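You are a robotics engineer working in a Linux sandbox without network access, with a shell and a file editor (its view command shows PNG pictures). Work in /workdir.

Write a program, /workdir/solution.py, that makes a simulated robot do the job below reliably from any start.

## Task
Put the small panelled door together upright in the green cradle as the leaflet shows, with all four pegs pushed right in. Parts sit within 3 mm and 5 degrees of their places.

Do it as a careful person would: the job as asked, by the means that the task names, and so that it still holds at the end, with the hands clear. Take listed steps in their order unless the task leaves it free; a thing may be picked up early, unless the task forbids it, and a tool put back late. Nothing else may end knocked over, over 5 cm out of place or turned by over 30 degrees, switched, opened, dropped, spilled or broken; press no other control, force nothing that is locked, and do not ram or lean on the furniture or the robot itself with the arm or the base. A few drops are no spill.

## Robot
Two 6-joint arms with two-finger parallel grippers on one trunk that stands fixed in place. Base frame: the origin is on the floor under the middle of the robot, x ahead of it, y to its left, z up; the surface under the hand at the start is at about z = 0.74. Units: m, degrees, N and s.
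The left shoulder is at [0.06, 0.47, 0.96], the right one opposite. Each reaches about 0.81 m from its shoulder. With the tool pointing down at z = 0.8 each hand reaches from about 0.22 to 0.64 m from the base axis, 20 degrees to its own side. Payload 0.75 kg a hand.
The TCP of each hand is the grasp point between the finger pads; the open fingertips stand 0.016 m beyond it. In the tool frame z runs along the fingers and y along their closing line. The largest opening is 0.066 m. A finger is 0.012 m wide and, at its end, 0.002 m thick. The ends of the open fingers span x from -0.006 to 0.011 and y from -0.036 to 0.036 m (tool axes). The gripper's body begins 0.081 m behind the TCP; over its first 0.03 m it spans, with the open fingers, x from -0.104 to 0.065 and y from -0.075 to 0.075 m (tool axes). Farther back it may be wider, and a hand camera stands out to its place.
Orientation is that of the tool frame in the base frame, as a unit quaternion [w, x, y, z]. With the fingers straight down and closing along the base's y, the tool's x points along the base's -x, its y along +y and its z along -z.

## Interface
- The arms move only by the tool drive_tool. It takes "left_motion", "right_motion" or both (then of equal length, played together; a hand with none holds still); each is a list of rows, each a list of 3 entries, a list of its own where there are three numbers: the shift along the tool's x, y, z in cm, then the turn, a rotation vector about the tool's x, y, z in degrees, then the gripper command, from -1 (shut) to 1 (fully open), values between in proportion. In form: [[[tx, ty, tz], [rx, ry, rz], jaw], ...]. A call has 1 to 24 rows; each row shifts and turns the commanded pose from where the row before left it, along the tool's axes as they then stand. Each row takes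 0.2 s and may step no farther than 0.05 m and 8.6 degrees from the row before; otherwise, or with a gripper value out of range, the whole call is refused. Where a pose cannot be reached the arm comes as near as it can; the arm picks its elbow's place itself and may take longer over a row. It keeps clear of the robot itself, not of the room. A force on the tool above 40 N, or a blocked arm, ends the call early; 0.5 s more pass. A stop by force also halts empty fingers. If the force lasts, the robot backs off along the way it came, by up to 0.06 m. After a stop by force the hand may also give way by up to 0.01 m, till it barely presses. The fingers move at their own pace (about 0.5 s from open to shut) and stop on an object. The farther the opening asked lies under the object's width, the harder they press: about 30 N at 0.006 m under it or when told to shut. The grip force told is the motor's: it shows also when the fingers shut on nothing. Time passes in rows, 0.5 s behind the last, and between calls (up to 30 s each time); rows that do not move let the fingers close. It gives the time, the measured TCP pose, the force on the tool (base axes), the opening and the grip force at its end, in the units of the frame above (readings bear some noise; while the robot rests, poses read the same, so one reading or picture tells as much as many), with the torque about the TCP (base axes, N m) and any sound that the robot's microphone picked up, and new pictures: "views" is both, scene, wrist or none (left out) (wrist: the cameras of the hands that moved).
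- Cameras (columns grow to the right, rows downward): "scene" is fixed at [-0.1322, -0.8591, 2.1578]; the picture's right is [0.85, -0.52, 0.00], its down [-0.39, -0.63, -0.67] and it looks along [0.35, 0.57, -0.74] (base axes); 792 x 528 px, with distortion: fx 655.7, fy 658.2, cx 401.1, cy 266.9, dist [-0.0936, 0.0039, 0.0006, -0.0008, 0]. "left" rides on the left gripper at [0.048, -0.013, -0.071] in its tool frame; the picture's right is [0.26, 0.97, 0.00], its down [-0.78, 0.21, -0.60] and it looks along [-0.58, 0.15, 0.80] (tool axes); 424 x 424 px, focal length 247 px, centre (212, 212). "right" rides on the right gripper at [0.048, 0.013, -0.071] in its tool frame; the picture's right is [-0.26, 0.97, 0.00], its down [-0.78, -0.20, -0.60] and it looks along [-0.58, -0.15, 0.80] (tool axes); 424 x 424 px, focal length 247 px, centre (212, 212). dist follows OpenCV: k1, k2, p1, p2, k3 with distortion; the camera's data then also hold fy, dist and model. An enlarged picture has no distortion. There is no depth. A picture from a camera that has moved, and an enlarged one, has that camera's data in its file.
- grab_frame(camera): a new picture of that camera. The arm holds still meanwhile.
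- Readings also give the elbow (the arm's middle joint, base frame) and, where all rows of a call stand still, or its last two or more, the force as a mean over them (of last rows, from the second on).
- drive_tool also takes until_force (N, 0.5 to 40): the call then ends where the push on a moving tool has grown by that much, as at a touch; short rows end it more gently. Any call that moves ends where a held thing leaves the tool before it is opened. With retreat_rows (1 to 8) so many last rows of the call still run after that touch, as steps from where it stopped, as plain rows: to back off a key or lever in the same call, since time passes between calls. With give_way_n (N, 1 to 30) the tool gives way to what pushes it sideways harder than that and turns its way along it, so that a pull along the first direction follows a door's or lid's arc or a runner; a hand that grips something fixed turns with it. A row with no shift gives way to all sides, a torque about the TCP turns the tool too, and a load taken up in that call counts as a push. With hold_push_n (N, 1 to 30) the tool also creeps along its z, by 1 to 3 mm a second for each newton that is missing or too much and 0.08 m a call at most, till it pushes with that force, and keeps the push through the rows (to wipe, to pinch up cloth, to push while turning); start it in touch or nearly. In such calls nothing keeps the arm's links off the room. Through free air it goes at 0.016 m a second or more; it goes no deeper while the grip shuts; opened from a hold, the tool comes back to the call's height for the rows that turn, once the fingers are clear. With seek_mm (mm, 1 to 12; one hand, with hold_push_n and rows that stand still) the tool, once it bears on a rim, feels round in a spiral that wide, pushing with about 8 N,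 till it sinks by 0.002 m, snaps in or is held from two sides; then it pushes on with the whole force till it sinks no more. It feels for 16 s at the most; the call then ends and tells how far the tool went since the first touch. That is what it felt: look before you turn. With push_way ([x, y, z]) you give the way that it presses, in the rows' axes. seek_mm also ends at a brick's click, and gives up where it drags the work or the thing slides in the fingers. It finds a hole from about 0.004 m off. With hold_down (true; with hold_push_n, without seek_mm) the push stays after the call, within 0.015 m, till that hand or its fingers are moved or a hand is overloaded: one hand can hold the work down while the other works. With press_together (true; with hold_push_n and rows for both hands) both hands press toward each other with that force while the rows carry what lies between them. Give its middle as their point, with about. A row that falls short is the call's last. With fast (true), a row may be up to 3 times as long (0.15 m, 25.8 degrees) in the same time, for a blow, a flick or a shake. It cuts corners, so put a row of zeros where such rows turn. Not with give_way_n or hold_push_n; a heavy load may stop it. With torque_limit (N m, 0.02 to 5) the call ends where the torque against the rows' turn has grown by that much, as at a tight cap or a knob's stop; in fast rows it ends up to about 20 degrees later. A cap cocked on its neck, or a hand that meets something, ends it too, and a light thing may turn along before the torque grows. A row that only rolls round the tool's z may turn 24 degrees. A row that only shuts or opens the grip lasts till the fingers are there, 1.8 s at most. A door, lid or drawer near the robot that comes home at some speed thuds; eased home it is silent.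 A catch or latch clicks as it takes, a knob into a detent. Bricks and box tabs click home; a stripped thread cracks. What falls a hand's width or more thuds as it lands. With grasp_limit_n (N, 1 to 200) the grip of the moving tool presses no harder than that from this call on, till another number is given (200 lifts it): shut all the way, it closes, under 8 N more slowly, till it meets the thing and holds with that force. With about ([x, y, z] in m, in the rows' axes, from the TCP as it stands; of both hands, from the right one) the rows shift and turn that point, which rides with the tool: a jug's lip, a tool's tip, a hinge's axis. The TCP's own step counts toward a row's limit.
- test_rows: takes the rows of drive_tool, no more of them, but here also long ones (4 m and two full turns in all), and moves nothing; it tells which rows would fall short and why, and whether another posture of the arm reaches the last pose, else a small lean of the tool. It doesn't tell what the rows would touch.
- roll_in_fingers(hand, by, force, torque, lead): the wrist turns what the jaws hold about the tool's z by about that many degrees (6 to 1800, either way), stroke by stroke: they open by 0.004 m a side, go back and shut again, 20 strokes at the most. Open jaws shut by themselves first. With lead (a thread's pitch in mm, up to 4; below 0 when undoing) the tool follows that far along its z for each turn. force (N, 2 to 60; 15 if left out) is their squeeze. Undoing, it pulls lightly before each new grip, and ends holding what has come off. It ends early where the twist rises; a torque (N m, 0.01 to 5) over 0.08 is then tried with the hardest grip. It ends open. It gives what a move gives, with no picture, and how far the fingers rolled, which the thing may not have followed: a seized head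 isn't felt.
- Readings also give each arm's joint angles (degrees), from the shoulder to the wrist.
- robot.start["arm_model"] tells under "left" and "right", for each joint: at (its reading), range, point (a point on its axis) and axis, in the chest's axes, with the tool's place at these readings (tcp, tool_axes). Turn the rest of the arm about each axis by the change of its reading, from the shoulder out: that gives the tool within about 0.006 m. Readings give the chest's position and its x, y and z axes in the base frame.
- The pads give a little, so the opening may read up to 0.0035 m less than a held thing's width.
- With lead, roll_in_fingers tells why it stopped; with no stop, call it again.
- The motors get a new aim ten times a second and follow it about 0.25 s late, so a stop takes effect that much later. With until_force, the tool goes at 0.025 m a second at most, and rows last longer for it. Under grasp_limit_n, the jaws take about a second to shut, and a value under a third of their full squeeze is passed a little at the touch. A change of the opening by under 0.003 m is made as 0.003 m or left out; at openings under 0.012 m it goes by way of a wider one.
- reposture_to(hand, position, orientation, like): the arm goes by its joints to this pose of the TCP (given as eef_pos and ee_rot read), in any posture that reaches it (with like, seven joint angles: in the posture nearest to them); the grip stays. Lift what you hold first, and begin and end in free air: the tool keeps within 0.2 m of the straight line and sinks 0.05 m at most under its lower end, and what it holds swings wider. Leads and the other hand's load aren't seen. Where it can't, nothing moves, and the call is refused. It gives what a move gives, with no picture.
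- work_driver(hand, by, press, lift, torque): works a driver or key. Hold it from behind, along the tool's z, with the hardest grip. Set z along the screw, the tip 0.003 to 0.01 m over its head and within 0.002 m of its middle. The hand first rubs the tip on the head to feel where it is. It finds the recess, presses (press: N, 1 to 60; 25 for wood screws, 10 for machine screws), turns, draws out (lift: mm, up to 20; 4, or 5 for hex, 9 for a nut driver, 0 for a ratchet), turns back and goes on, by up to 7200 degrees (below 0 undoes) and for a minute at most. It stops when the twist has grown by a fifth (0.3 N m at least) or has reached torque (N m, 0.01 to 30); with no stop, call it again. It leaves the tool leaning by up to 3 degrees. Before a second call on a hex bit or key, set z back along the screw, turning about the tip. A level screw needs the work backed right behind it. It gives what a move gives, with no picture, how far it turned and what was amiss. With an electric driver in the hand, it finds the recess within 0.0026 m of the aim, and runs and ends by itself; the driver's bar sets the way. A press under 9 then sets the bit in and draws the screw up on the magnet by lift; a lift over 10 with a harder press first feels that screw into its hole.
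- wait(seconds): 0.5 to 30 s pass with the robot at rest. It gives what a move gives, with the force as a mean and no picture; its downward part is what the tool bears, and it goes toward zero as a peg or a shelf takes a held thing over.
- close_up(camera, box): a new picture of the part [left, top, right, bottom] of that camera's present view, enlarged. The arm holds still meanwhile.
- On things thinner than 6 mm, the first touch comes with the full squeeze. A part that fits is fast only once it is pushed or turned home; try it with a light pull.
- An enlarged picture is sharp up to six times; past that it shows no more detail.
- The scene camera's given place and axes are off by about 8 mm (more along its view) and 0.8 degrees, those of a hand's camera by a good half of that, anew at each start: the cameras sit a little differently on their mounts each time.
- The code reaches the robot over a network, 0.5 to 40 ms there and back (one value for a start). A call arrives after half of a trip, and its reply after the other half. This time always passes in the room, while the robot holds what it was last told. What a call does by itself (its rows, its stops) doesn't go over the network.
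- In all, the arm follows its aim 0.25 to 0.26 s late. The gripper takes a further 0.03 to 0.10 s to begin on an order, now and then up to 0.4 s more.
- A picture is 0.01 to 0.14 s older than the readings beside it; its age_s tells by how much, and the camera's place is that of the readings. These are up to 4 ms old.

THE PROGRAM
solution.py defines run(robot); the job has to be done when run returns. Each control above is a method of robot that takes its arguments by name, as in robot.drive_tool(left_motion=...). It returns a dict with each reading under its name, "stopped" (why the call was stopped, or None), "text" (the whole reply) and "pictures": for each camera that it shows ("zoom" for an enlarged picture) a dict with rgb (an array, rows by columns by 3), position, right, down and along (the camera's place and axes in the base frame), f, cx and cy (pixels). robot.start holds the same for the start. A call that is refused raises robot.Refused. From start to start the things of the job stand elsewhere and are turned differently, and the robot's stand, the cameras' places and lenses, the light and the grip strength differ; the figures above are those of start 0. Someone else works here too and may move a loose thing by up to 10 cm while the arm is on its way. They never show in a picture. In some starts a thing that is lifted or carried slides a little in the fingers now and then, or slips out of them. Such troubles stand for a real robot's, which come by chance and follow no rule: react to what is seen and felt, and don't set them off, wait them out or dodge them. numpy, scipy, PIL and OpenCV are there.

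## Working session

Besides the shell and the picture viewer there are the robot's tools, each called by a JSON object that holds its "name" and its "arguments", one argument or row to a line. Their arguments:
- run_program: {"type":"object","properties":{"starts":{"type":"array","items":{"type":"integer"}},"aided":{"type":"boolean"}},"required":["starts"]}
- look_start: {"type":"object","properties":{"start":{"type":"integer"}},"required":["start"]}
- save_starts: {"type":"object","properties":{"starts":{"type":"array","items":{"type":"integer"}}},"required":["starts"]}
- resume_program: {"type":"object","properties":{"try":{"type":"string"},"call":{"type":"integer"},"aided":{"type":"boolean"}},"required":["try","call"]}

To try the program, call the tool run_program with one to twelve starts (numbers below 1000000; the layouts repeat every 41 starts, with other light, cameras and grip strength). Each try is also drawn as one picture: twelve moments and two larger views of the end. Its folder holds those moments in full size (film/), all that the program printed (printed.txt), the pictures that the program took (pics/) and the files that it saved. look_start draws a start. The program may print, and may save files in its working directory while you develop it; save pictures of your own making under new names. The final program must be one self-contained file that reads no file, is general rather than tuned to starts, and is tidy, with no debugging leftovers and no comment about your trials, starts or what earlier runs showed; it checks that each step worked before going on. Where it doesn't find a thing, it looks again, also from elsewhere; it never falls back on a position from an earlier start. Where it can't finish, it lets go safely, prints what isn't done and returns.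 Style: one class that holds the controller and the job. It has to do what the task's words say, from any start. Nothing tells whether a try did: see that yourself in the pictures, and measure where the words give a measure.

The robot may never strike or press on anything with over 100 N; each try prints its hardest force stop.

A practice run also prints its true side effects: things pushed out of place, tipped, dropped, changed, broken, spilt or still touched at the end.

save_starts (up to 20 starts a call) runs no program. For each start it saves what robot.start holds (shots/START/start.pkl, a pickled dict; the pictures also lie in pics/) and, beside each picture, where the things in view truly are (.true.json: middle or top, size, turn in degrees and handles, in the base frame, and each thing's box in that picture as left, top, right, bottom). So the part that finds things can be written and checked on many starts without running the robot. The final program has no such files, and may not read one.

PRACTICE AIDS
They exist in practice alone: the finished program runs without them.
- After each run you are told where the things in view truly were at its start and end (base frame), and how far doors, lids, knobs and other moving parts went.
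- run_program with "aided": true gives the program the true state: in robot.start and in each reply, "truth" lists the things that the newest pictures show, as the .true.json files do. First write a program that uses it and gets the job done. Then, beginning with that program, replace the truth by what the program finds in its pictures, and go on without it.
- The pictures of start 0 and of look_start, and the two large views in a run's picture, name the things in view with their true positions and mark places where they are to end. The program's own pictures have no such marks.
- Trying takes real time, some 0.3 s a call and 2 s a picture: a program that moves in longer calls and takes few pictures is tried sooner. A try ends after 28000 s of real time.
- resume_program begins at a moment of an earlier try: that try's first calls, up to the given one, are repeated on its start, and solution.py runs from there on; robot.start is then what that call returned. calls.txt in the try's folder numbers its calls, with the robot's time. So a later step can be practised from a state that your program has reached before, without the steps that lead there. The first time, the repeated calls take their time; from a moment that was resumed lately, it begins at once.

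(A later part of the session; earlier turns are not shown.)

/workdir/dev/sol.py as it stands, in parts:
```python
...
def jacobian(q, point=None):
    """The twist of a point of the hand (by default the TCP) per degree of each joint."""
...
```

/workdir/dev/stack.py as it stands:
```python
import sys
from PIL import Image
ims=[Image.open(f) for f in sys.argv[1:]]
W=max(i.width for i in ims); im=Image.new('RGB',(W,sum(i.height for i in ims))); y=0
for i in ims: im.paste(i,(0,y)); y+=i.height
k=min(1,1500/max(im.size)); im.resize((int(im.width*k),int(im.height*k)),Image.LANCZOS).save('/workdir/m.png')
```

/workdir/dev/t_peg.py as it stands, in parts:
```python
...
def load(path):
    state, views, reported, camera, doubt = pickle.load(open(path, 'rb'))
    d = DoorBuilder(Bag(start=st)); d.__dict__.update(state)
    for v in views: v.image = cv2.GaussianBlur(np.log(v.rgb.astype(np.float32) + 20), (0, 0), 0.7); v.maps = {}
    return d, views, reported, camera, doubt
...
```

View /workdir/m.png

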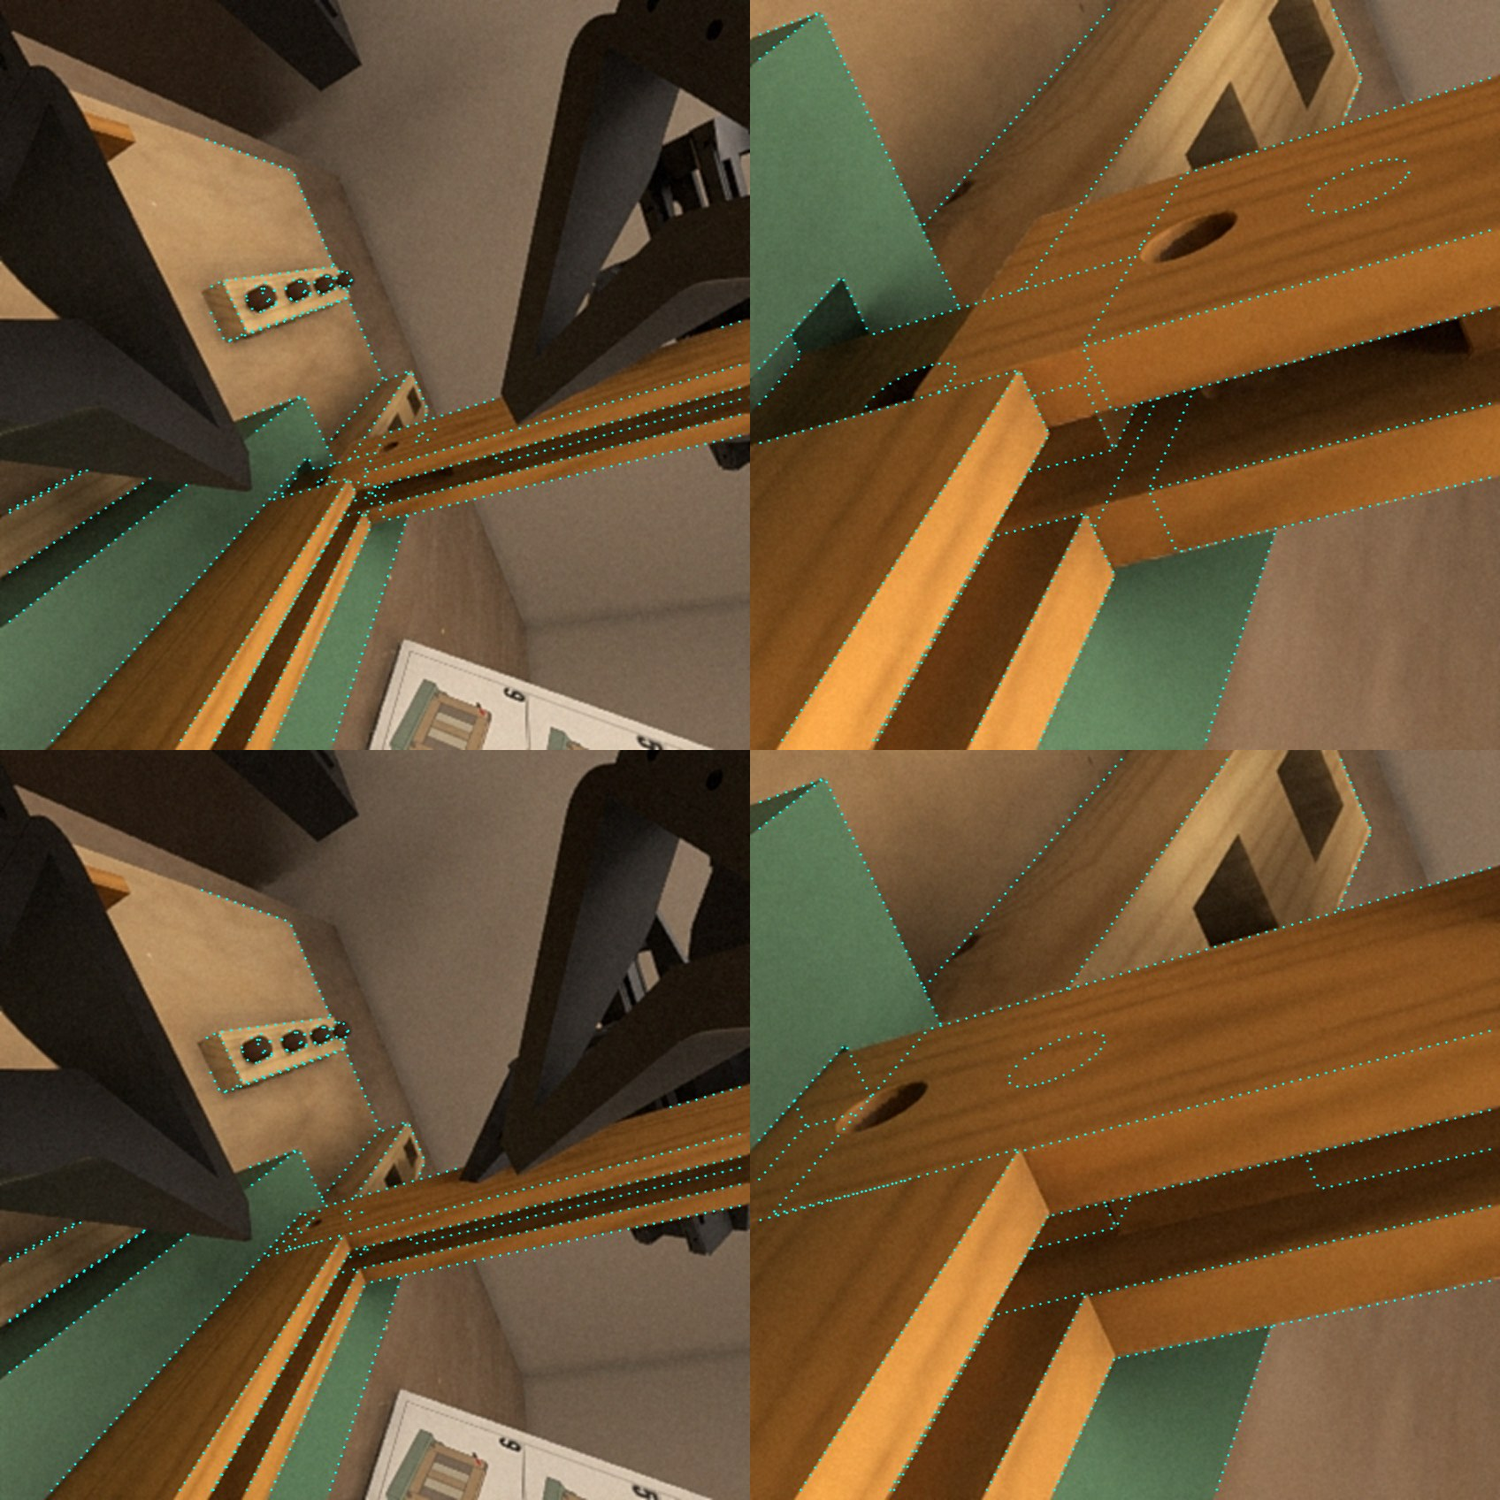

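```bash
cd /workdir/runs; grep -n "STEP 7" -A45 025_start16/printed.txt | cut -c1-230; echo; grep -n "CHECKPOINT survey" -A14 025_start14/printed.txt | cut -c1-250; sed -n 48,60p 025_start14/calls.txt | cut -c1-250
```

```text
208:[415 t=931 r=1124] STEP 7 True 
209-[416 t=933 r=1126] CHECKPOINT 7
210-[416 t=933 r=1126] plan panel cost 9.0 lift 7.0 dt=0.7 [('right', np.float64(44.7), array([  3.,   0., 145.]), array([ 0.92,  0.  , -0.38]))] None
211-[421 t=950 r=1138] look right True q=0.93 n=1 dt=0.8 cam [ 0.25  0.08 -0.01  0.05 -0.06 -0.  ] weak {} 
212-        focus 0.98 [-0.01  0.09  0.03 -0.01 -0.02  0.01] sd [0.19 0.24 0.09 0.12 0.12 0.19]
213-[427 t=963 r=1146] take right panel True support 0.9830508474576272 opening 43.9 [ 0.63  0.   -0.4  -0.    0.18 -0.  ]
214-[436 t=990 r=1173] look right True q=0.90 n=1 dt=1.5 cam [-0.12  0.2  -0.04 -0.06  0.02 -0.  ] weak {} 
215-        focus 0.97 [-0.9  -0.29 -0.03 -0.02  0.36 -0.05] sd [0.33 0.41 0.66 0.21 0.17 0.51]
216-[438 t=990 r=1175] look left True q=0.86 n=1 dt=1.8 cam [ 0.53  0.21 -0.28  0.07  0.07 -0.  ] weak {} 
217-        focus 0.98 [ 0.18 -0.3  -0.31 -0.01  0.09  0.08] sd [0.22 0.28 0.16 0.17 0.1  0.25]
218-[443 t=998 r=1181] look right True q=0.91 n=1 dt=1.1 cam [ 0.39  0.06 -0.07 -0.05 -0.    0.03] weak {} 
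219-        focus 1.0 [-0.04  0.24  0.03  0.02 -0.04 -0.01] sd [0.2  0.26 0.19 0.14 0.08 0.24]
220-[445 t=998 r=1183] look left True q=0.88 n=1 dt=1.4 cam [ 0.45  0.18 -0.23  0.04  0.07 -0.01] weak {} 
221-        focus 1.0 [ 0.15  0.03 -0.05  0.04 -0.    0.11] sd [0.16 0.22 0.14 0.13 0.07 0.16]
222-[448 t=1004 r=1188]     hover [ 0.69  0.52  0.41  0.19 -0.1  -0.11] F [1.9 5.9 1. ] w 43.9
223-[449 t=1006 r=1190]     press [ 0.56  0.33 -3.03  0.09 -0.02 -0.05] F [ 5.6 12.5  2. ] w 43.9
224-[452 t=1012 r=1196]     hover [ 0.19  0.12  1.64 -0.17  0.08  0.16] F [-2.2 -4.7 -2.9] w 43.9
225-[453 t=1014 r=1198]     press [ 0.57  0.66  3.66  0.23 -0.07 -0.1 ] F [3.  4.1 2. ] w 43.9
226-[455 t=1014 r=1199] look right True q=0.89 n=1 dt=1.1 cam [-0.07 -0.15 -0.07 -0.04 -0.01 -0.  ] weak {} 
227-        focus 0.99 [-0.09 -0.03 -0.02  0.    0.01 -0.01] sd [0.19 0.24 0.2  0.12 0.07 0.16]
228-[457 t=1014 r=1200] look left True q=0.87 n=1 dt=1.5 cam [ 0.07  0.01 -0.16  0.07  0.04 -0.03] weak {} 
229-        focus 0.98 [-0.03 -0.13 -0.04 -0.02  0.02 -0.04] sd [0.16 0.21 0.15 0.11 0.06 0.13]
230-[460 t=1019 r=1206]     hover [ 0.64 -0.48  1.51  0.04 -0.1  -0.04] F [ 0.5  0.1 -1. ] w 43.9
231-[461 t=1022 r=1208]     press [ 0.95  0.22 -1.11  0.1  -0.16  0.02] F [2.7 4.4 2.5] w 43.9
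232-[462 t=1024 r=1210]     press [ 1.2   0.44 -1.18  0.22 -0.21 -0.02] F [ 5.9 10.3  2.4] w 43.9
233-[465 t=1026 r=1213] look right True q=0.89 n=1 dt=1.0 cam [ 0.27  0.04 -0.11 -0.04 -0.01  0.02] weak {} 
234-        focus 0.99 [ 0.01  0.11  0.03 -0.   -0.01 -0.01] sd [0.18 0.23 0.19 0.1  0.06 0.13]
235-[467 t=1026 r=1215] look left True q=0.87 n=1 dt=1.4 cam [ 0.14 -0.09 -0.22  0.05  0.04 -0.02] weak {'panel10': 0.54} 
236-        focus 0.97 [ 0.03 -0.05  0.03  0.   -0.   -0.01] sd [0.15 0.2  0.16 0.1  0.06 0.12]
237-[469 t=1029 r=1219]     hover [0.19 0.39 1.15 0.15 0.02 0.14] F [ 0.3  0.1 -1.4] w 43.9
238-[470 t=1032 r=1223]     press [ 0.63  0.35 -2.86 -0.05 -0.04  0.24] F [3.  5.  2.2] w 43.9
239-[472 t=1042 r=1242]     down [ 0.53 -0.61  1.49 -0.09 -0.23  0.11] F [2.6 3.5 0.9] w 43.9
240-[476 t=1047 r=1252] look right True q=0.82 n=1 dt=1.4 cam [ 0.24 -0.11 -0.05 -0.01  0.01 -0.01] weak {'stile4': 0.47} 
241-        focus 1.0 [-0.08  0.02 -0.07  0.01 -0.   -0.01] sd [0.23 0.38 0.3  0.13 0.08 0.14]
242-[478 t=1047 r=1254] look left True q=0.89 n=1 dt=1.7 cam [-0.28 -0.63  0.56  0.03  0.02  0.02] weak {'stile4': 0.04} 
243-        focus 0.97 [ 0.01  0.36 -0.14  0.05  0.    0.03] sd [0.18 0.31 0.17 0.11 0.07 0.14]
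244-[482 t=1055 r=1265]     hover [-1.25 -0.46  1.47 -0.04  0.19 -0.05] F [ 0.7  1.5 -1.6] w 43.9
245-[483 t=1057 r=1268]     press [-0.21 -0.12 -1.9  -0.08  0.05 -0.1 ] F [-2.9 -6.3  0.9] w 43.9
246-[483 t=1057 r=1268]     lowered [-0.21 -0.12 -0.4  -0.08  0.05 -0.1 ] F [-2.9 -6.3  0.9] w 43.9
247-[485 t=1057 r=1269] look right True q=0.83 n=1 dt=1.2 cam [ 0.02  0.   -0.09 -0.   -0.02  0.01] weak {'stile4': 0.54} 
248-        focus 1.0 [-0.    0.    0.02  0.   -0.   -0.  ] sd [0.22 0.32 0.2  0.11 0.08 0.14]
249-[487 t=1057 r=1271] look left True q=0.88 n=1 dt=1.9 cam [-0.37 -0.17 -0.15  0.09 -0.01 -0.01] weak {'stile4': 0.12} 
250-        focus 1.0 [ 0.13  0.16 -0.05  0.04 -0.02  0.02] sd [0.19 0.3  0.19 0.11 0.07 0.14]
251-[491 t=1064 r=1278] look right True q=0.85 n=1 dt=1.2 cam [-0.08  0.09 -0.16 -0.01  0.04 -0.03] weak {} 
252-        focus 0.8 [ 0.03 -0.33  0.    0.05  0.04 -0.07] sd [0.44 0.39 0.07 0.12 0.18 0.54]
253-[493 t=1064 r=1280] look left True q=0.91 n=1 dt=1.3 cam [-0.41 -0.14 -0.13  0.08  0.04 -0.01] weak {'stile4': 0.08} 

19:[44 t=134 r=185] CHECKPOINT survey
20-[44 t=134 r=186] plan bottom rail cost 4.3 lift 4.0 dt=0.9 [('left', np.int64(20), array([ 0., 15., 39.]), array([ 0.  , -0.26, -0.97]))] None
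21-[46 t=140 r=197] look left True q=0.87 n=2 dt=4.9 cam [-0.   -0.14 -0.5  -0.06 -0.01  0.01] weak {'panel8': 0.36} 
22-        focus 0.86 [-0.53 -0.5  -0.26  0.15  0.75 -0.07] sd [0.61 1.26 0.67 0.5  0.8  0.08]
23-[53 t=156 r=211] take left bottom rail True support 0.8564593301435407 opening 19.3 [-0.36  0.   -0.73  0.   -0.12  0.  ]
24-  !! 55 drive_tool stopped in row 5 (left hand): the held thing left the tool; the commanded pose is now the measured one ["left joints allow a turn about the tool's z of: [130.0, -210.0]", 'stopped in row 5 (left hand): the held thing left the to
25-[55 t=160 r=216] MOVE FAILED left (array([-43.54,  46.33,  49.68, -10.53,  73.97,  47.99]),) [-53.57  33.26  75.35 -10.44  61.03  41.18]
26-[55 t=160 r=216] STEP 0 False 
27-[56 t=161 r=217] CHECKPOINT fail
48 146.3 s drive_tool
49 149.4 s drive_tool
50 151.2 s drive_tool
51 152.9 s drive_tool
52 154.5 s drive_tool
53 156.1 s drive_tool
54 158.2 s drive_tool
55 160.3 s drive_tool
56 161.3 s wait
57 161.3 s grab_frame
58 162.4 s wait
```

```bash
cd /workdir/runs; ls 025_start16/film 025_start16/pics | tail -40; grep -n "435" -B8 -A6 025_start6/printed.txt | cut -c1-250 | tail -30
```

```text
531_zoom.json
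531_zoom.png
537_right.json
537_right.png
538_zoom.json
538_zoom.png
539_left.json
539_left.png
540_zoom.json
540_zoom.png
544_right.json
544_right.png
545_zoom.json
545_zoom.png
546_left.json
546_left.png
547_zoom.json
547_zoom.png
553_right.json
553_right.png
565_left.json
565_left.png
586_left.json
586_left.png
587_zoom.json
587_zoom.png
588_right.json
588_right.png
589_zoom.json
589_zoom.png
596_left.json
596_left.png
597_zoom.json
597_zoom.png
598_right.json
598_right.png
599_zoom.json
599_zoom.png
601_scene.json
601_scene.png
78-[176 t=408 r=519] look left True q=0.79 n=3 dt=2.6 cam [-0.13 -0.07  0.01 -0.06 -0.01  0.04] weak {} 
79-        focus 0.63 [-1.16 -0.01  0.01  0.32  0.28 -1.74] sd [0.23 0.37 0.07 0.25 0.12 0.16]
80-[178 t=408 r=523] look right True q=0.86 n=3 dt=4.1 cam [ 0.08 -0.02  0.35  0.    0.07  0.  ] weak {} 
81-        focus 0.78 [ 0.94 -0.27 -0.13 -0.53 -0.02  1.2 ] sd [0.29 0.68 0.3  0.52 0.27 0.19]
82-[178 t=408 r=523] STEP 2 True 
83-[179 t=412 r=524] CHECKPOINT 2
84-[179 t=412 r=525] plan peg cost 4.4 lift 0.0 dt=0.9 [('left', np.int64(14), array([-0., -0., 24.]), array([ 0.23,  0.56, -0.79]))] None
85:[187 t=435 r=542] look left True q=0.86 n=1 dt=0.8 cam [-0.07 -0.4   0.2  -0.    0.01 -0.03] weak {'stile5': 0.45, 'peg13': 0.52} 
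86-        focus 0.75 [ 0.04 -0.01  0.   -0.01 -0.05 -0.01] sd [0.17 0.18 0.07 0.37 0.37 0.5 ]
87-[195 t=452 r=554] take left peg True support 0.75 opening 12.3 [-0.48  0.    0.88 -0.   -0.07  0.  ]
88-[202 t=472 r=573] look right True q=0.90 n=1 dt=2.0 cam [ 0.09 -0.1  -0.18  0.01 -0.08 -0.05] weak {} 
89-        focus 0.99 [ 0.47  0.32  1.19 -0.15 -0.43 -0.48] sd [0.28 0.34 0.1  0.38 0.37 0.68]
90-[206 t=477 r=579] look right True q=0.90 n=1 dt=1.4 cam [ 0.08  0.07 -0.15  0.02 -0.08 -0.01] weak {} 
91-        focus 0.95 [ 0.04 -0.06  0.01 -0.02 -0.14 -0.05] sd [0.25 0.3  0.09 0.31 0.29 0.67]
--
201-[422 t=930 r=1060] look right True q=0.92 n=1 dt=2.2 cam [ 0.16  0.3   0.02  0.01  0.   -0.01] weak {} 
202-        focus 0.95 [-0.41  0.29 -0.18  0.11 -0.43  0.09] sd [0.56 0.52 0.17 0.24 0.31 0.89]
203-[422 t=930 r=1060] STEP 7 True 
204-[423 t=932 r=1061] CHECKPOINT 7
205-[423 t=932 r=1062] plan panel cost 9.0 lift 7.0 dt=0.8 [('right', np.float64(44.7), array([  3.,   0., 145.]), array([ 0.92,  0.  , -0.38]))] None
206-[428 t=949 r=1073] look right True q=0.87 n=1 dt=0.7 cam [ 0.17  0.09  0.21  0.03 -0.02  0.03] weak {} 
207-        focus 0.97 [-0.    0.02  0.02 -0.03 -0.01  0.01] sd [0.17 0.23 0.09 0.11 0.11 0.18]
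208-[434 t=962 r=1082] take right panel True support 0.9666666666666667 opening 43.7 [-0.22  0.   -0.04  0.   -0.13  0.  ]
209:  !! 435 drive_tool stopped in row 10 (right hand): the held thing left the tool; the commanded pose is now the measured one ["right joints allow a turn about the tool's z of: [210.0, -130.0]", 'stopped in row 10 (right hand): the held thing left
210-[449 t=997 r=1103] look right False q=0.29 n=3 dt=1.7 cam [-0.14 -0.12 -0.12  0.01 -0.01 -0.  ] weak {} 
211-        focus 0.97 [0. 0. 0. 0. 0. 0.] sd [2.29 1.79 0.99 0.65 0.82 0.79]
212-[451 t=997 r=1106] look left True q=0.81 n=2 dt=2.6 cam [-0.14  0.18 -0.22 -0.01  0.06 -0.01] weak {'panel8': 0.19} 
213-        focus 0.19 [-6.77 -1.57 -0.2  -0.5   2.11 -0.15] sd [0.71 1.26 0.69 0.49 0.41 0.55]
214-[451 t=997 r=1106] STEP 8 False 
215-[452 t=1001 r=1107] CHECKPOINT fail
```

```bash
cd /workdir/runs; grep -n "STEP 9" -A45 025_start16/printed.txt | cut -c1-230 | head -5;  sed -n 254,330p 025_start16/printed.txt | cut -c1-200 | grep -v "^        focus [01]\.[0-9]* \[ *-\?0\.[0-9]* *-\?0\.[0-9]* *-\?0\.[0-9]* *-\?0\.[0-9]* *-\?0\.[0-9]* *-\?0\.[0-9]* *\]" | tail -32
```

```text
273:[543 t=1180 r=1410] STEP 9 False 
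274-[544 t=1183 r=1412] CHECKPOINT fail
[493 t=1064 r=1280] STEP 8 True 
[494 t=1066 r=1281] CHECKPOINT 8
[494 t=1066 r=1284] plan panel cost 13.5 lift 7.0 dt=2.8 [('right', np.float64(44.7), array([ 5.,  0., 73.]), array([ 0.92,  0.  , -0.38])), ('left', np.float64(44.7), array([ -3.,   0., 145.]), array
[499 t=1078 r=1292] look right True q=0.93 n=1 dt=0.8 cam [-0.21 -0.07 -0.31  0.03 -0.03  0.01] weak {} 
[503 t=1088 r=1300] take right panel True support 0.9344262295081968 opening 43.9 [ 0.05 -0.   -0.14 -0.   -0.08 -0.  ]
[511 t=1115 r=1330] look left True q=0.78 n=2 dt=1.9 cam [-0.38 -0.5  -0.51 -0.08 -0.12 -0.24] weak {} 
[519 t=1132 r=1349] take left panel True support 0.7903225806451613 opening 43.9 [-0.75 -0.   -0.12 -0.   -0.22 -0.  ]
[532 t=1164 r=1386] look left True q=0.74 n=2 dt=1.7 cam [-2.22  4.09 -6.23  0.78  0.11  1.66] weak {} 
        focus 0.78 [ 1.17 -0.79 -0.14 -0.32 -0.41 -0.11] sd [2.1  1.7  0.9  0.63 0.76 0.73]
[534 t=1164 r=1388] look right True q=0.92 n=2 dt=2.4 cam [ 0.18 -0.21 -0.06  0.01 -0.04  0.  ] weak {} 
        focus 0.99 [14.38  0.25 -0.81 -0.04 -6.25 -0.28] sd [1.22 2.04 1.35 0.76 0.53 0.54]
  !! 539 drive_tool stopped in row 6 (left hand): the held thing left the tool; the commanded pose is now the measured one ["left joints allow a turn about the tool's z of: [210.0, -130.0]", 'heard: t
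[541 t=1180 r=1408] look left True q=0.59 n=3 dt=1.7 cam [-3.45 -1.9  -5.95  1.17 -1.53 -1.86] weak {'stile5': 0.51} 
[543 t=1180 r=1410] look right True q=0.74 n=3 dt=2.6 cam [-0.07 -0.03  0.04 -0.   -0.03 -0.01] weak {'panel9': 0.2} 
[543 t=1180 r=1410] STEP 9 False 
[544 t=1183 r=1412] CHECKPOINT fail
```

View /workdir/runs/025_start16/pics/601_scene.png

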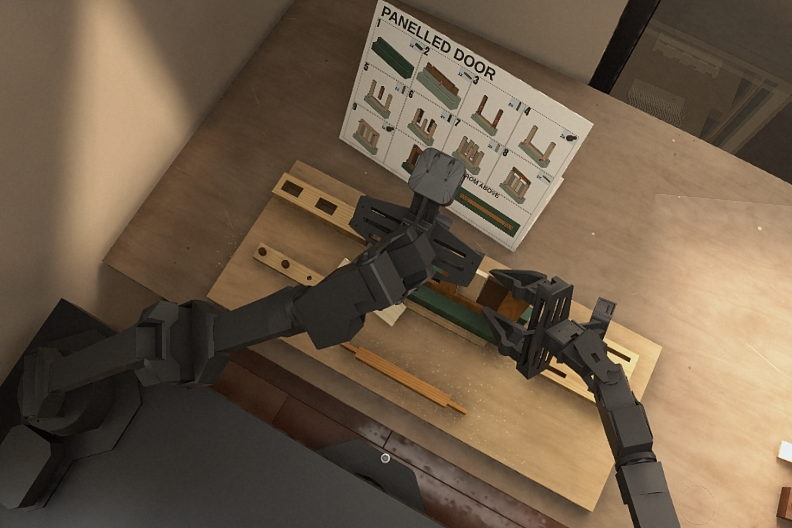

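```bash
cd /workdir/dev; python3 stack.py ../runs/025_start16/L0532.jpg ../runs/025_start16/L0534.jpg; sed -n 519,541p ../runs/025_start16/calls.txt
```

```text
519 1132.4 s drive_tool
520 1133.7 s drive_tool
521 1137.5 s drive_tool
522 1142.8 s drive_tool
523 1144.7 s drive_tool
524 1148.1 s drive_tool
525 1151.9 s drive_tool
526 1153.2 s drive_tool
527 1158.4 s drive_tool
528 1160.2 s drive_tool
529 1162.1 s drive_tool
530 1163.9 s drive_tool
531 1163.9 s grab_frame
532 1164.0 s close_up
533 1164.8 s grab_frame
534 1164.8 s close_up
535 1171.2 s drive_tool
536 1172.7 s drive_tool
537 1175.1 s drive_tool
538 1177.3 s drive_tool
539 1179.8 s drive_tool
540 1179.8 s grab_frame
541 1179.9 s close_up
```

View /workdir/m.png

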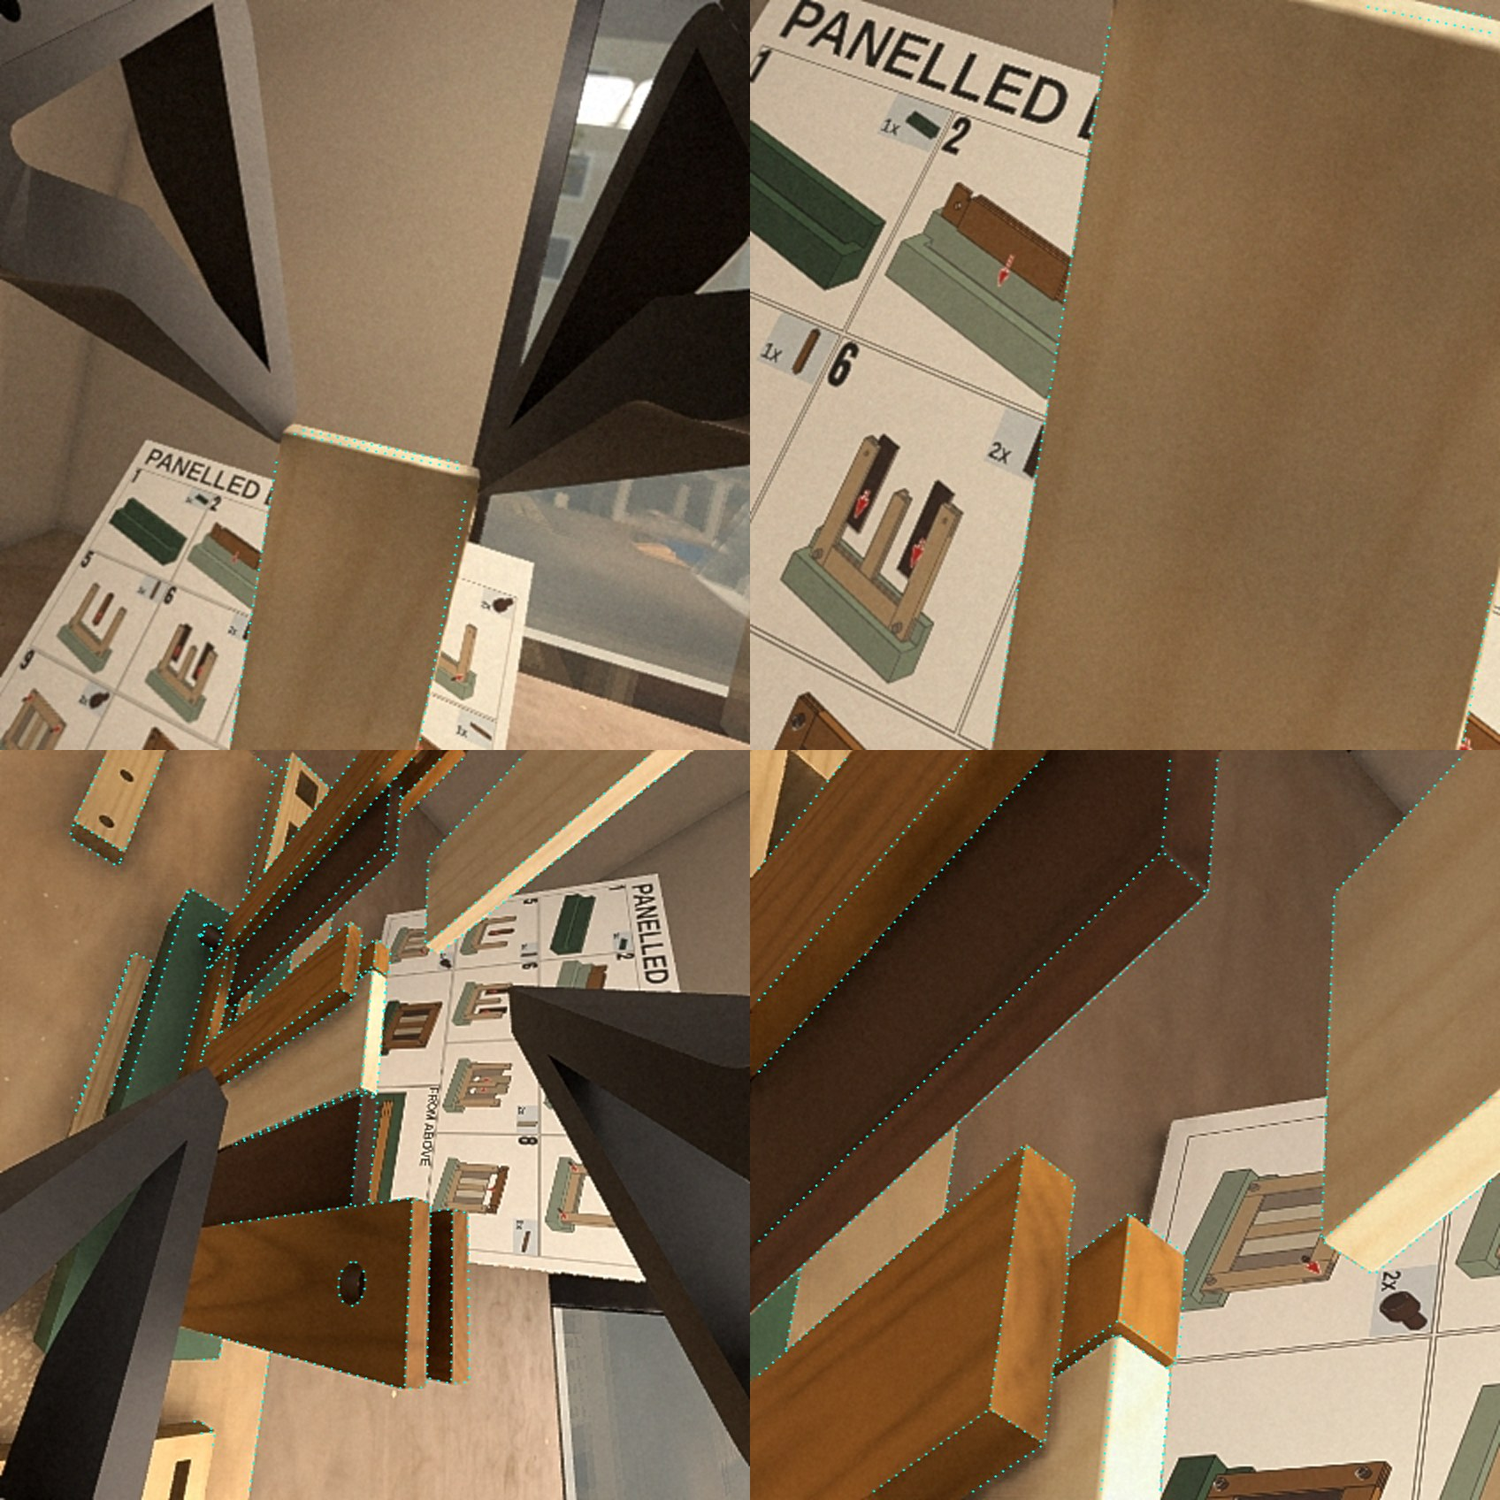

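```bash
cd /workdir/runs; for s in 12 13 15; do tail -8 025_start$s/printed.txt | cut -c1-330; ls 025_start$s/L*.jpg | tail -1; done; cd ../dev; python3 stack.py $(ls ../runs/025_start12/L*.jpg | tail -1) $(ls ../runs/025_start13/L*.jpg | tail -1) ; cp ../m.png ../m1.png; python3 stack.py $(ls ../runs/025_start15/L*.jpg | tail -1) $(ls ../runs/025_start15/pics/*scene.png | tail -1)
```

```text
[135 t=334 r=471] STEP 1 True 
[136 t=336 r=472] CHECKPOINT 1
[136 t=336 r=472] plan stile cost 3.6 lift 0.0 dt=0.3 [('left', np.float64(20.0), array([ 0.,  0., 75.]), array([ 0.  , -0.71, -0.71]))] None
[140 t=347 r=482] look left True q=0.56 n=3 dt=1.8 cam [-0.08 -0.5   0.12 -0.12  0.02 -0.12] weak {'bottom rail2': 0.5, 'stile4': 0.43, 'stile5': 0.5, 'muntin6': 0.36, 'panel8': 0.0, 'peg14': 0.42} 
        focus 0.5 [-0.04  0.02  0.02 -0.01  0.03  0.16] sd [0.11 0.16 0.08 0.07 0.05 0.14]
[140 t=347 r=482] take left stile False support 0.49514563106796117 opening 65.9 False
[140 t=347 r=482] STEP 2 False 
[141 t=349 r=483] CHECKPOINT fail
025_start12/L0140.jpg
[623 t=1309 r=1513] STEP 10 True 
[624 t=1312 r=1515] CHECKPOINT 10
[624 t=1312 r=1517] plan peg cost 2.9 lift 0.0 dt=1.4 [('left', np.int64(14), array([ 0.,  0., 24.]), array([ 0.24, -0.1 , -0.97]))] None
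[629 t=1324 r=1526] look left True q=0.86 n=2 dt=0.9 cam [ 0.22 -0.26  0.32 -0.03  0.05 -0.07] weak {'peg12': 0.48} 
        focus 0.48 [-0.01 -0.04  0.01 -0.02  0.05 -0.  ] sd [0.17 0.19 0.08 0.37 0.36 0.5 ]
[629 t=1324 r=1526] take left peg False support 0.4827586206896552 opening 65.9 False
[629 t=1324 r=1526] STEP 11 False 
[630 t=1326 r=1526] CHECKPOINT fail
025_start13/L0629.jpg
  !! 195 drive_tool stopped in row 1 (left hand): the force on the tool passed its limit at 40 N (the readings are from after the stop); the commanded pose is now the measured one ["left joints allow a turn about the tool's z of: [130.0, -210.0]", 'stops so far: 1, the hardest at 40 N', 'stopped in row 1 (left hand): the force o
  .. 196 drive_tool ['stops so far: 1, the hardest at 40 N']
  .. 197 drive_tool ['stops so far: 1, the hardest at 40 N']
[197 t=455 r=591] take left peg False support 0.6071428571428571 opening 24.400000000000002 False
[197 t=455 r=591] STEP 3 False 
  .. 198 wait ['stops so far: 1, the hardest at 40 N']
[198 t=456 r=592] CHECKPOINT fail
  .. 200 wait ['stops so far: 1, the hardest at 40 N']
025_start15/L0188.jpg
```

View /workdir/m1.png

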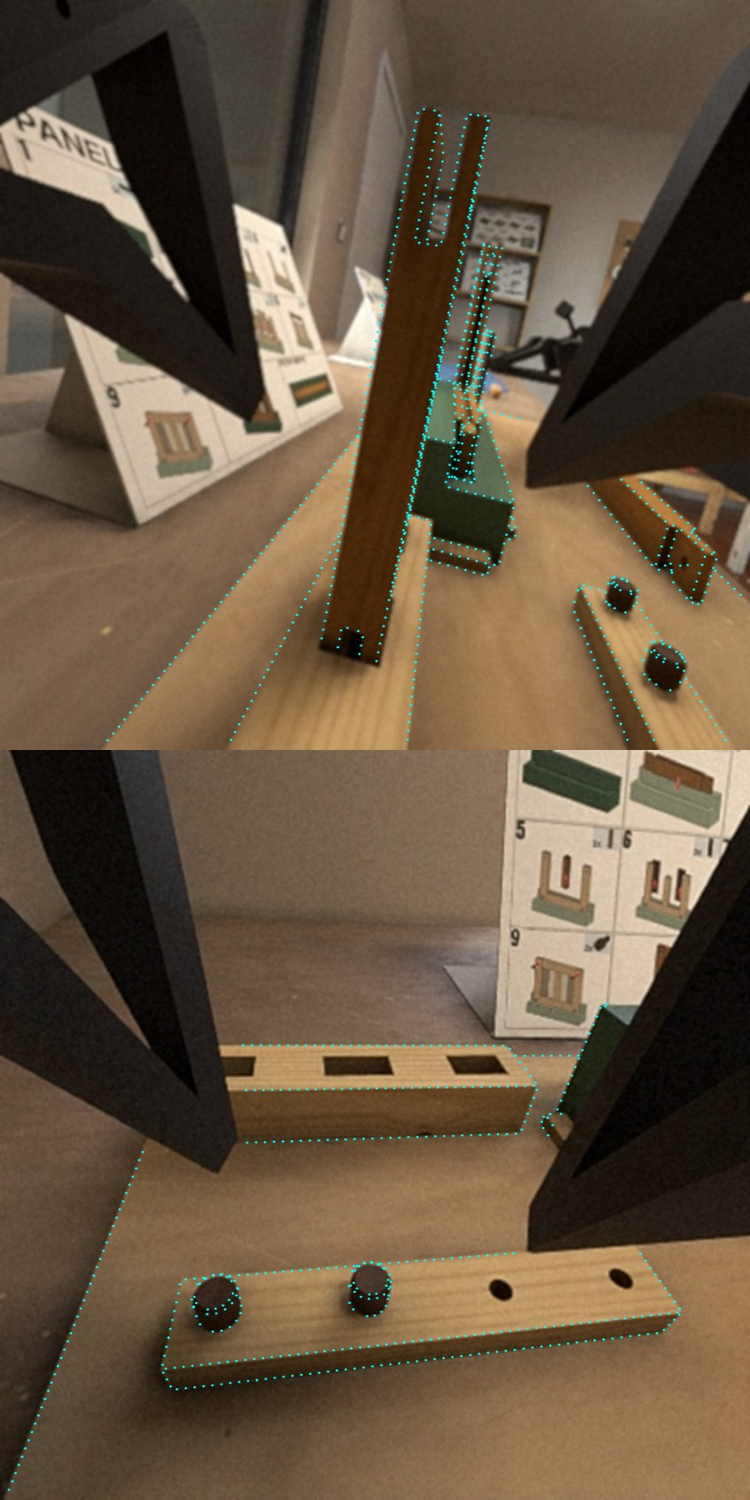

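View /workdir/m.png

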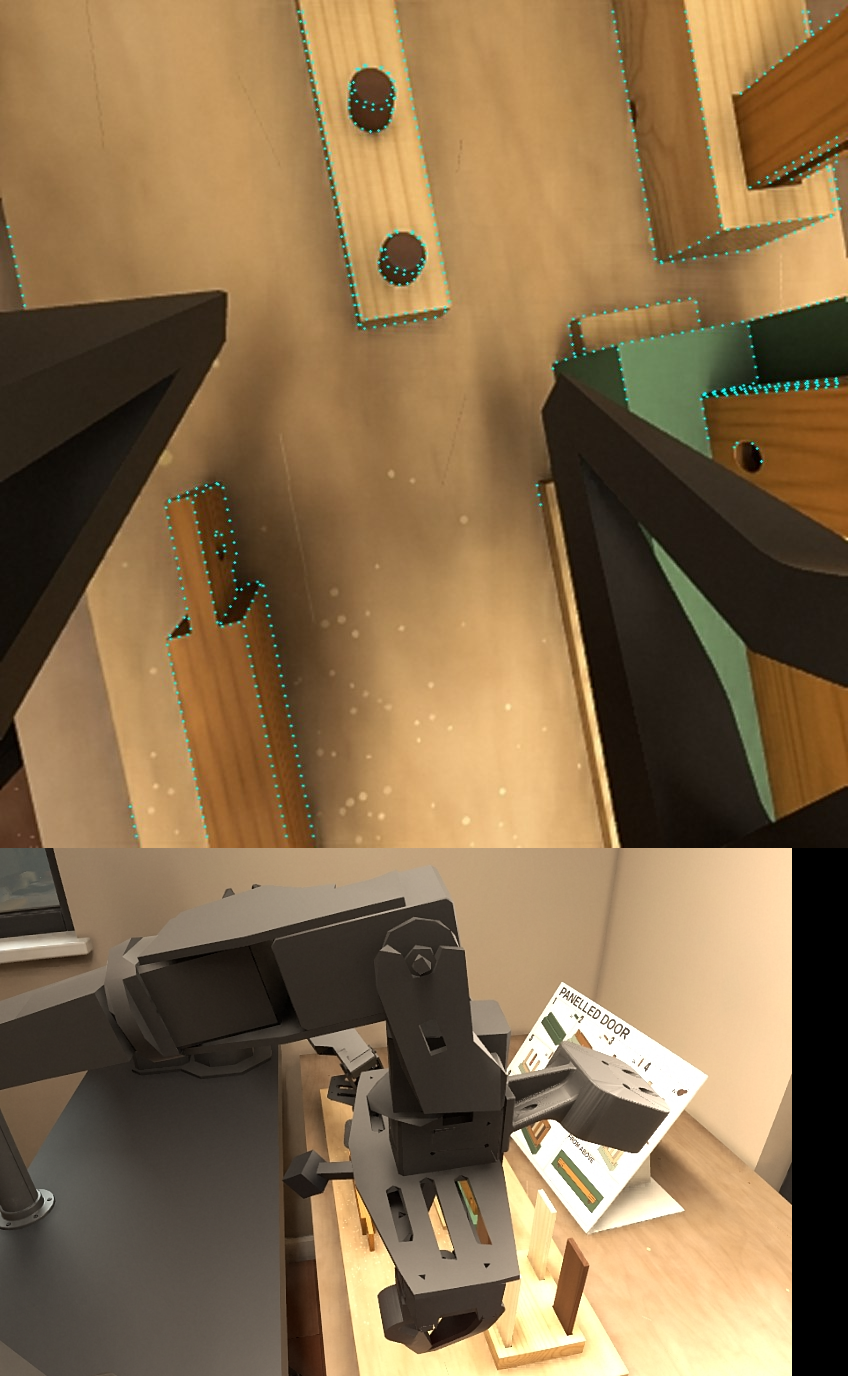

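```bash
cd /workdir/runs; sed -n 186,198p 025_start15/calls.txt; grep -n "STEP 2" -A8 025_start15/printed.txt | cut -c1-1200; cd ../dev; python3 - <<'E'
import pickle,numpy as np
from sol import *
np.set_printoptions(precision=2,suppress=True,linewidth=200)
m=pickle.load(open('../runs/025_start15/moves.pk','rb'))
for x in m[-8:]: print(x[0],x[1],x[2],x[3],x[4])
n,st=pickle.load(open('../runs/025_start15/ck_fail.pk','rb'))
a=st['arms'][0]; print(a.q,a.aim,a.model)
J=jacobian(a.q); print(np.linalg.svd(np.degrees(J)*np.array([1e-3]*3+[1]*3)[:,None])[1])
E
```

```text
186 431.6 s drive_tool
187 434.6 s drive_tool
188 434.6 s grab_frame
189 437.3 s drive_tool
190 440.6 s drive_tool
191 443.8 s drive_tool
192 445.3 s drive_tool
193 446.8 s drive_tool
194 448.6 s drive_tool
195 449.3 s drive_tool
196 450.9 s drive_tool
197 454.6 s drive_tool
198 455.6 s wait
82:[179 t=409 r=552] STEP 2 True 
83-[180 t=411 r=553] CHECKPOINT 2
84-[180 t=411 r=554] plan peg cost 3.9 lift 0.0 dt=1.3 [('left', np.int64(14), array([ 1.,  2., 24.]), array([ 0.23,  0.56, -0.79]))] None
85-[188 t=435 r=575] look left True q=0.79 n=3 dt=1.8 cam [ 0.13 -0.04 -0.09  0.02 -0.03 -0.17] weak {'bottom rail2': 0.12} 
86-        focus 0.61 [ 0.01 -0.06 -0.   -0.08  0.   -0.01] sd [0.16 0.17 0.07 0.35 0.35 0.5 ]
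87-  !! 195 drive_tool stopped in row 1 (left hand): the force on the tool passed its limit at 40 N (the readings are from after the stop); the commanded pose is now the measured one ["left joints allow a turn about the tool's z of: [130.0, -210.0]", 'stops so far: 1, the hardest at 40 N', 'stopped in row 1 (left hand): the force on the tool passed its limit at 40 N (the readings are from after the stop); the commanded pose is now the measured one']
88-  .. 196 drive_tool ['stops so far: 1, the hardest at 40 N']
89-  .. 197 drive_tool ['stops so far: 1, the hardest at 40 N']
90-[197 t=455 r=591] take left peg False support 0.6071428571428571 opening 24.400000000000002 False
left [-13.54  18.57  75.44 -38.34  84.1   86.99] [-39.7   22.17 104.5   -0.66  65.6   73.23] [-39.19  22.66 104.57  -0.59  65.62  73.78] [-1.  1.  1.  1. -1. -1.]
left [-39.19  22.66 104.57  -0.59  65.62  73.78] [-60.48  38.    81.06  31.37  84.67  45.22] [-60.19  38.51  81.7   31.06  84.55  45.39] [-1.  1. -1.  1.  1. -1.]
left [-60.21  38.52  81.61  31.09  84.83  45.38] [-57.18  39.15  87.49  33.01  77.21  43.63] [-57.53  39.66  87.54  32.58  77.41  43.79] [ 1.  1.  1.  1. -1. -1.]
left [-57.53  39.66  87.54  32.58  77.41  43.79] [-55.59  40.27  90.11  34.22  73.38  42.7 ] [-56.    40.88  89.92  33.95  73.61  43.01] [ 1.  1.  1.  1. -1. -1.]
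left [-56.    40.88  89.92  33.95  73.61  43.01] [-55.57  39.63  90.12  34.11  73.44  42.67] [-55.82  40.88  90.24  33.82  73.29  42.99] [ 1.  0.  1.  0. -1. -1.]
left [-55.82  40.88  90.24  33.82  73.29  42.99] [-56.22  38.83  89.86  34.21  73.64  42.95] [-55.81  40.5   90.21  33.98  73.4   43.08] [-1. -1.  0.  1.  1.  0.]
left [-55.81  40.5   90.21  33.98  73.4   43.08] [-56.24  40.33  89.83  33.89  73.51  42.71] [-55.86  40.74  90.26  33.74  73.54  42.96] [-1.  1.  0. -1.  0. -1.]
left [-55.96  40.55  90.34  33.2   73.71  43.02] [-58.5   37.19  85.7   31.66  79.45  44.59] [-58.32  38.48  85.95  31.41  79.79  44.61] [-1. -1. -1. -1.  1.  1.]
[-58.31  38.48  85.92  31.37  79.83  44.62] [-58.18  37.88  85.99  31.79  79.34  44.32] [16.19 -3.84  0.18  0.    0.02 -0.   -1.64 -0.74 -0.21 -1.19  1.3  -2.2   4.79 -0.58 -0.88  0.01  0.01  0.01]
[1.79 1.49 0.96 0.34 0.33 0.15]
```

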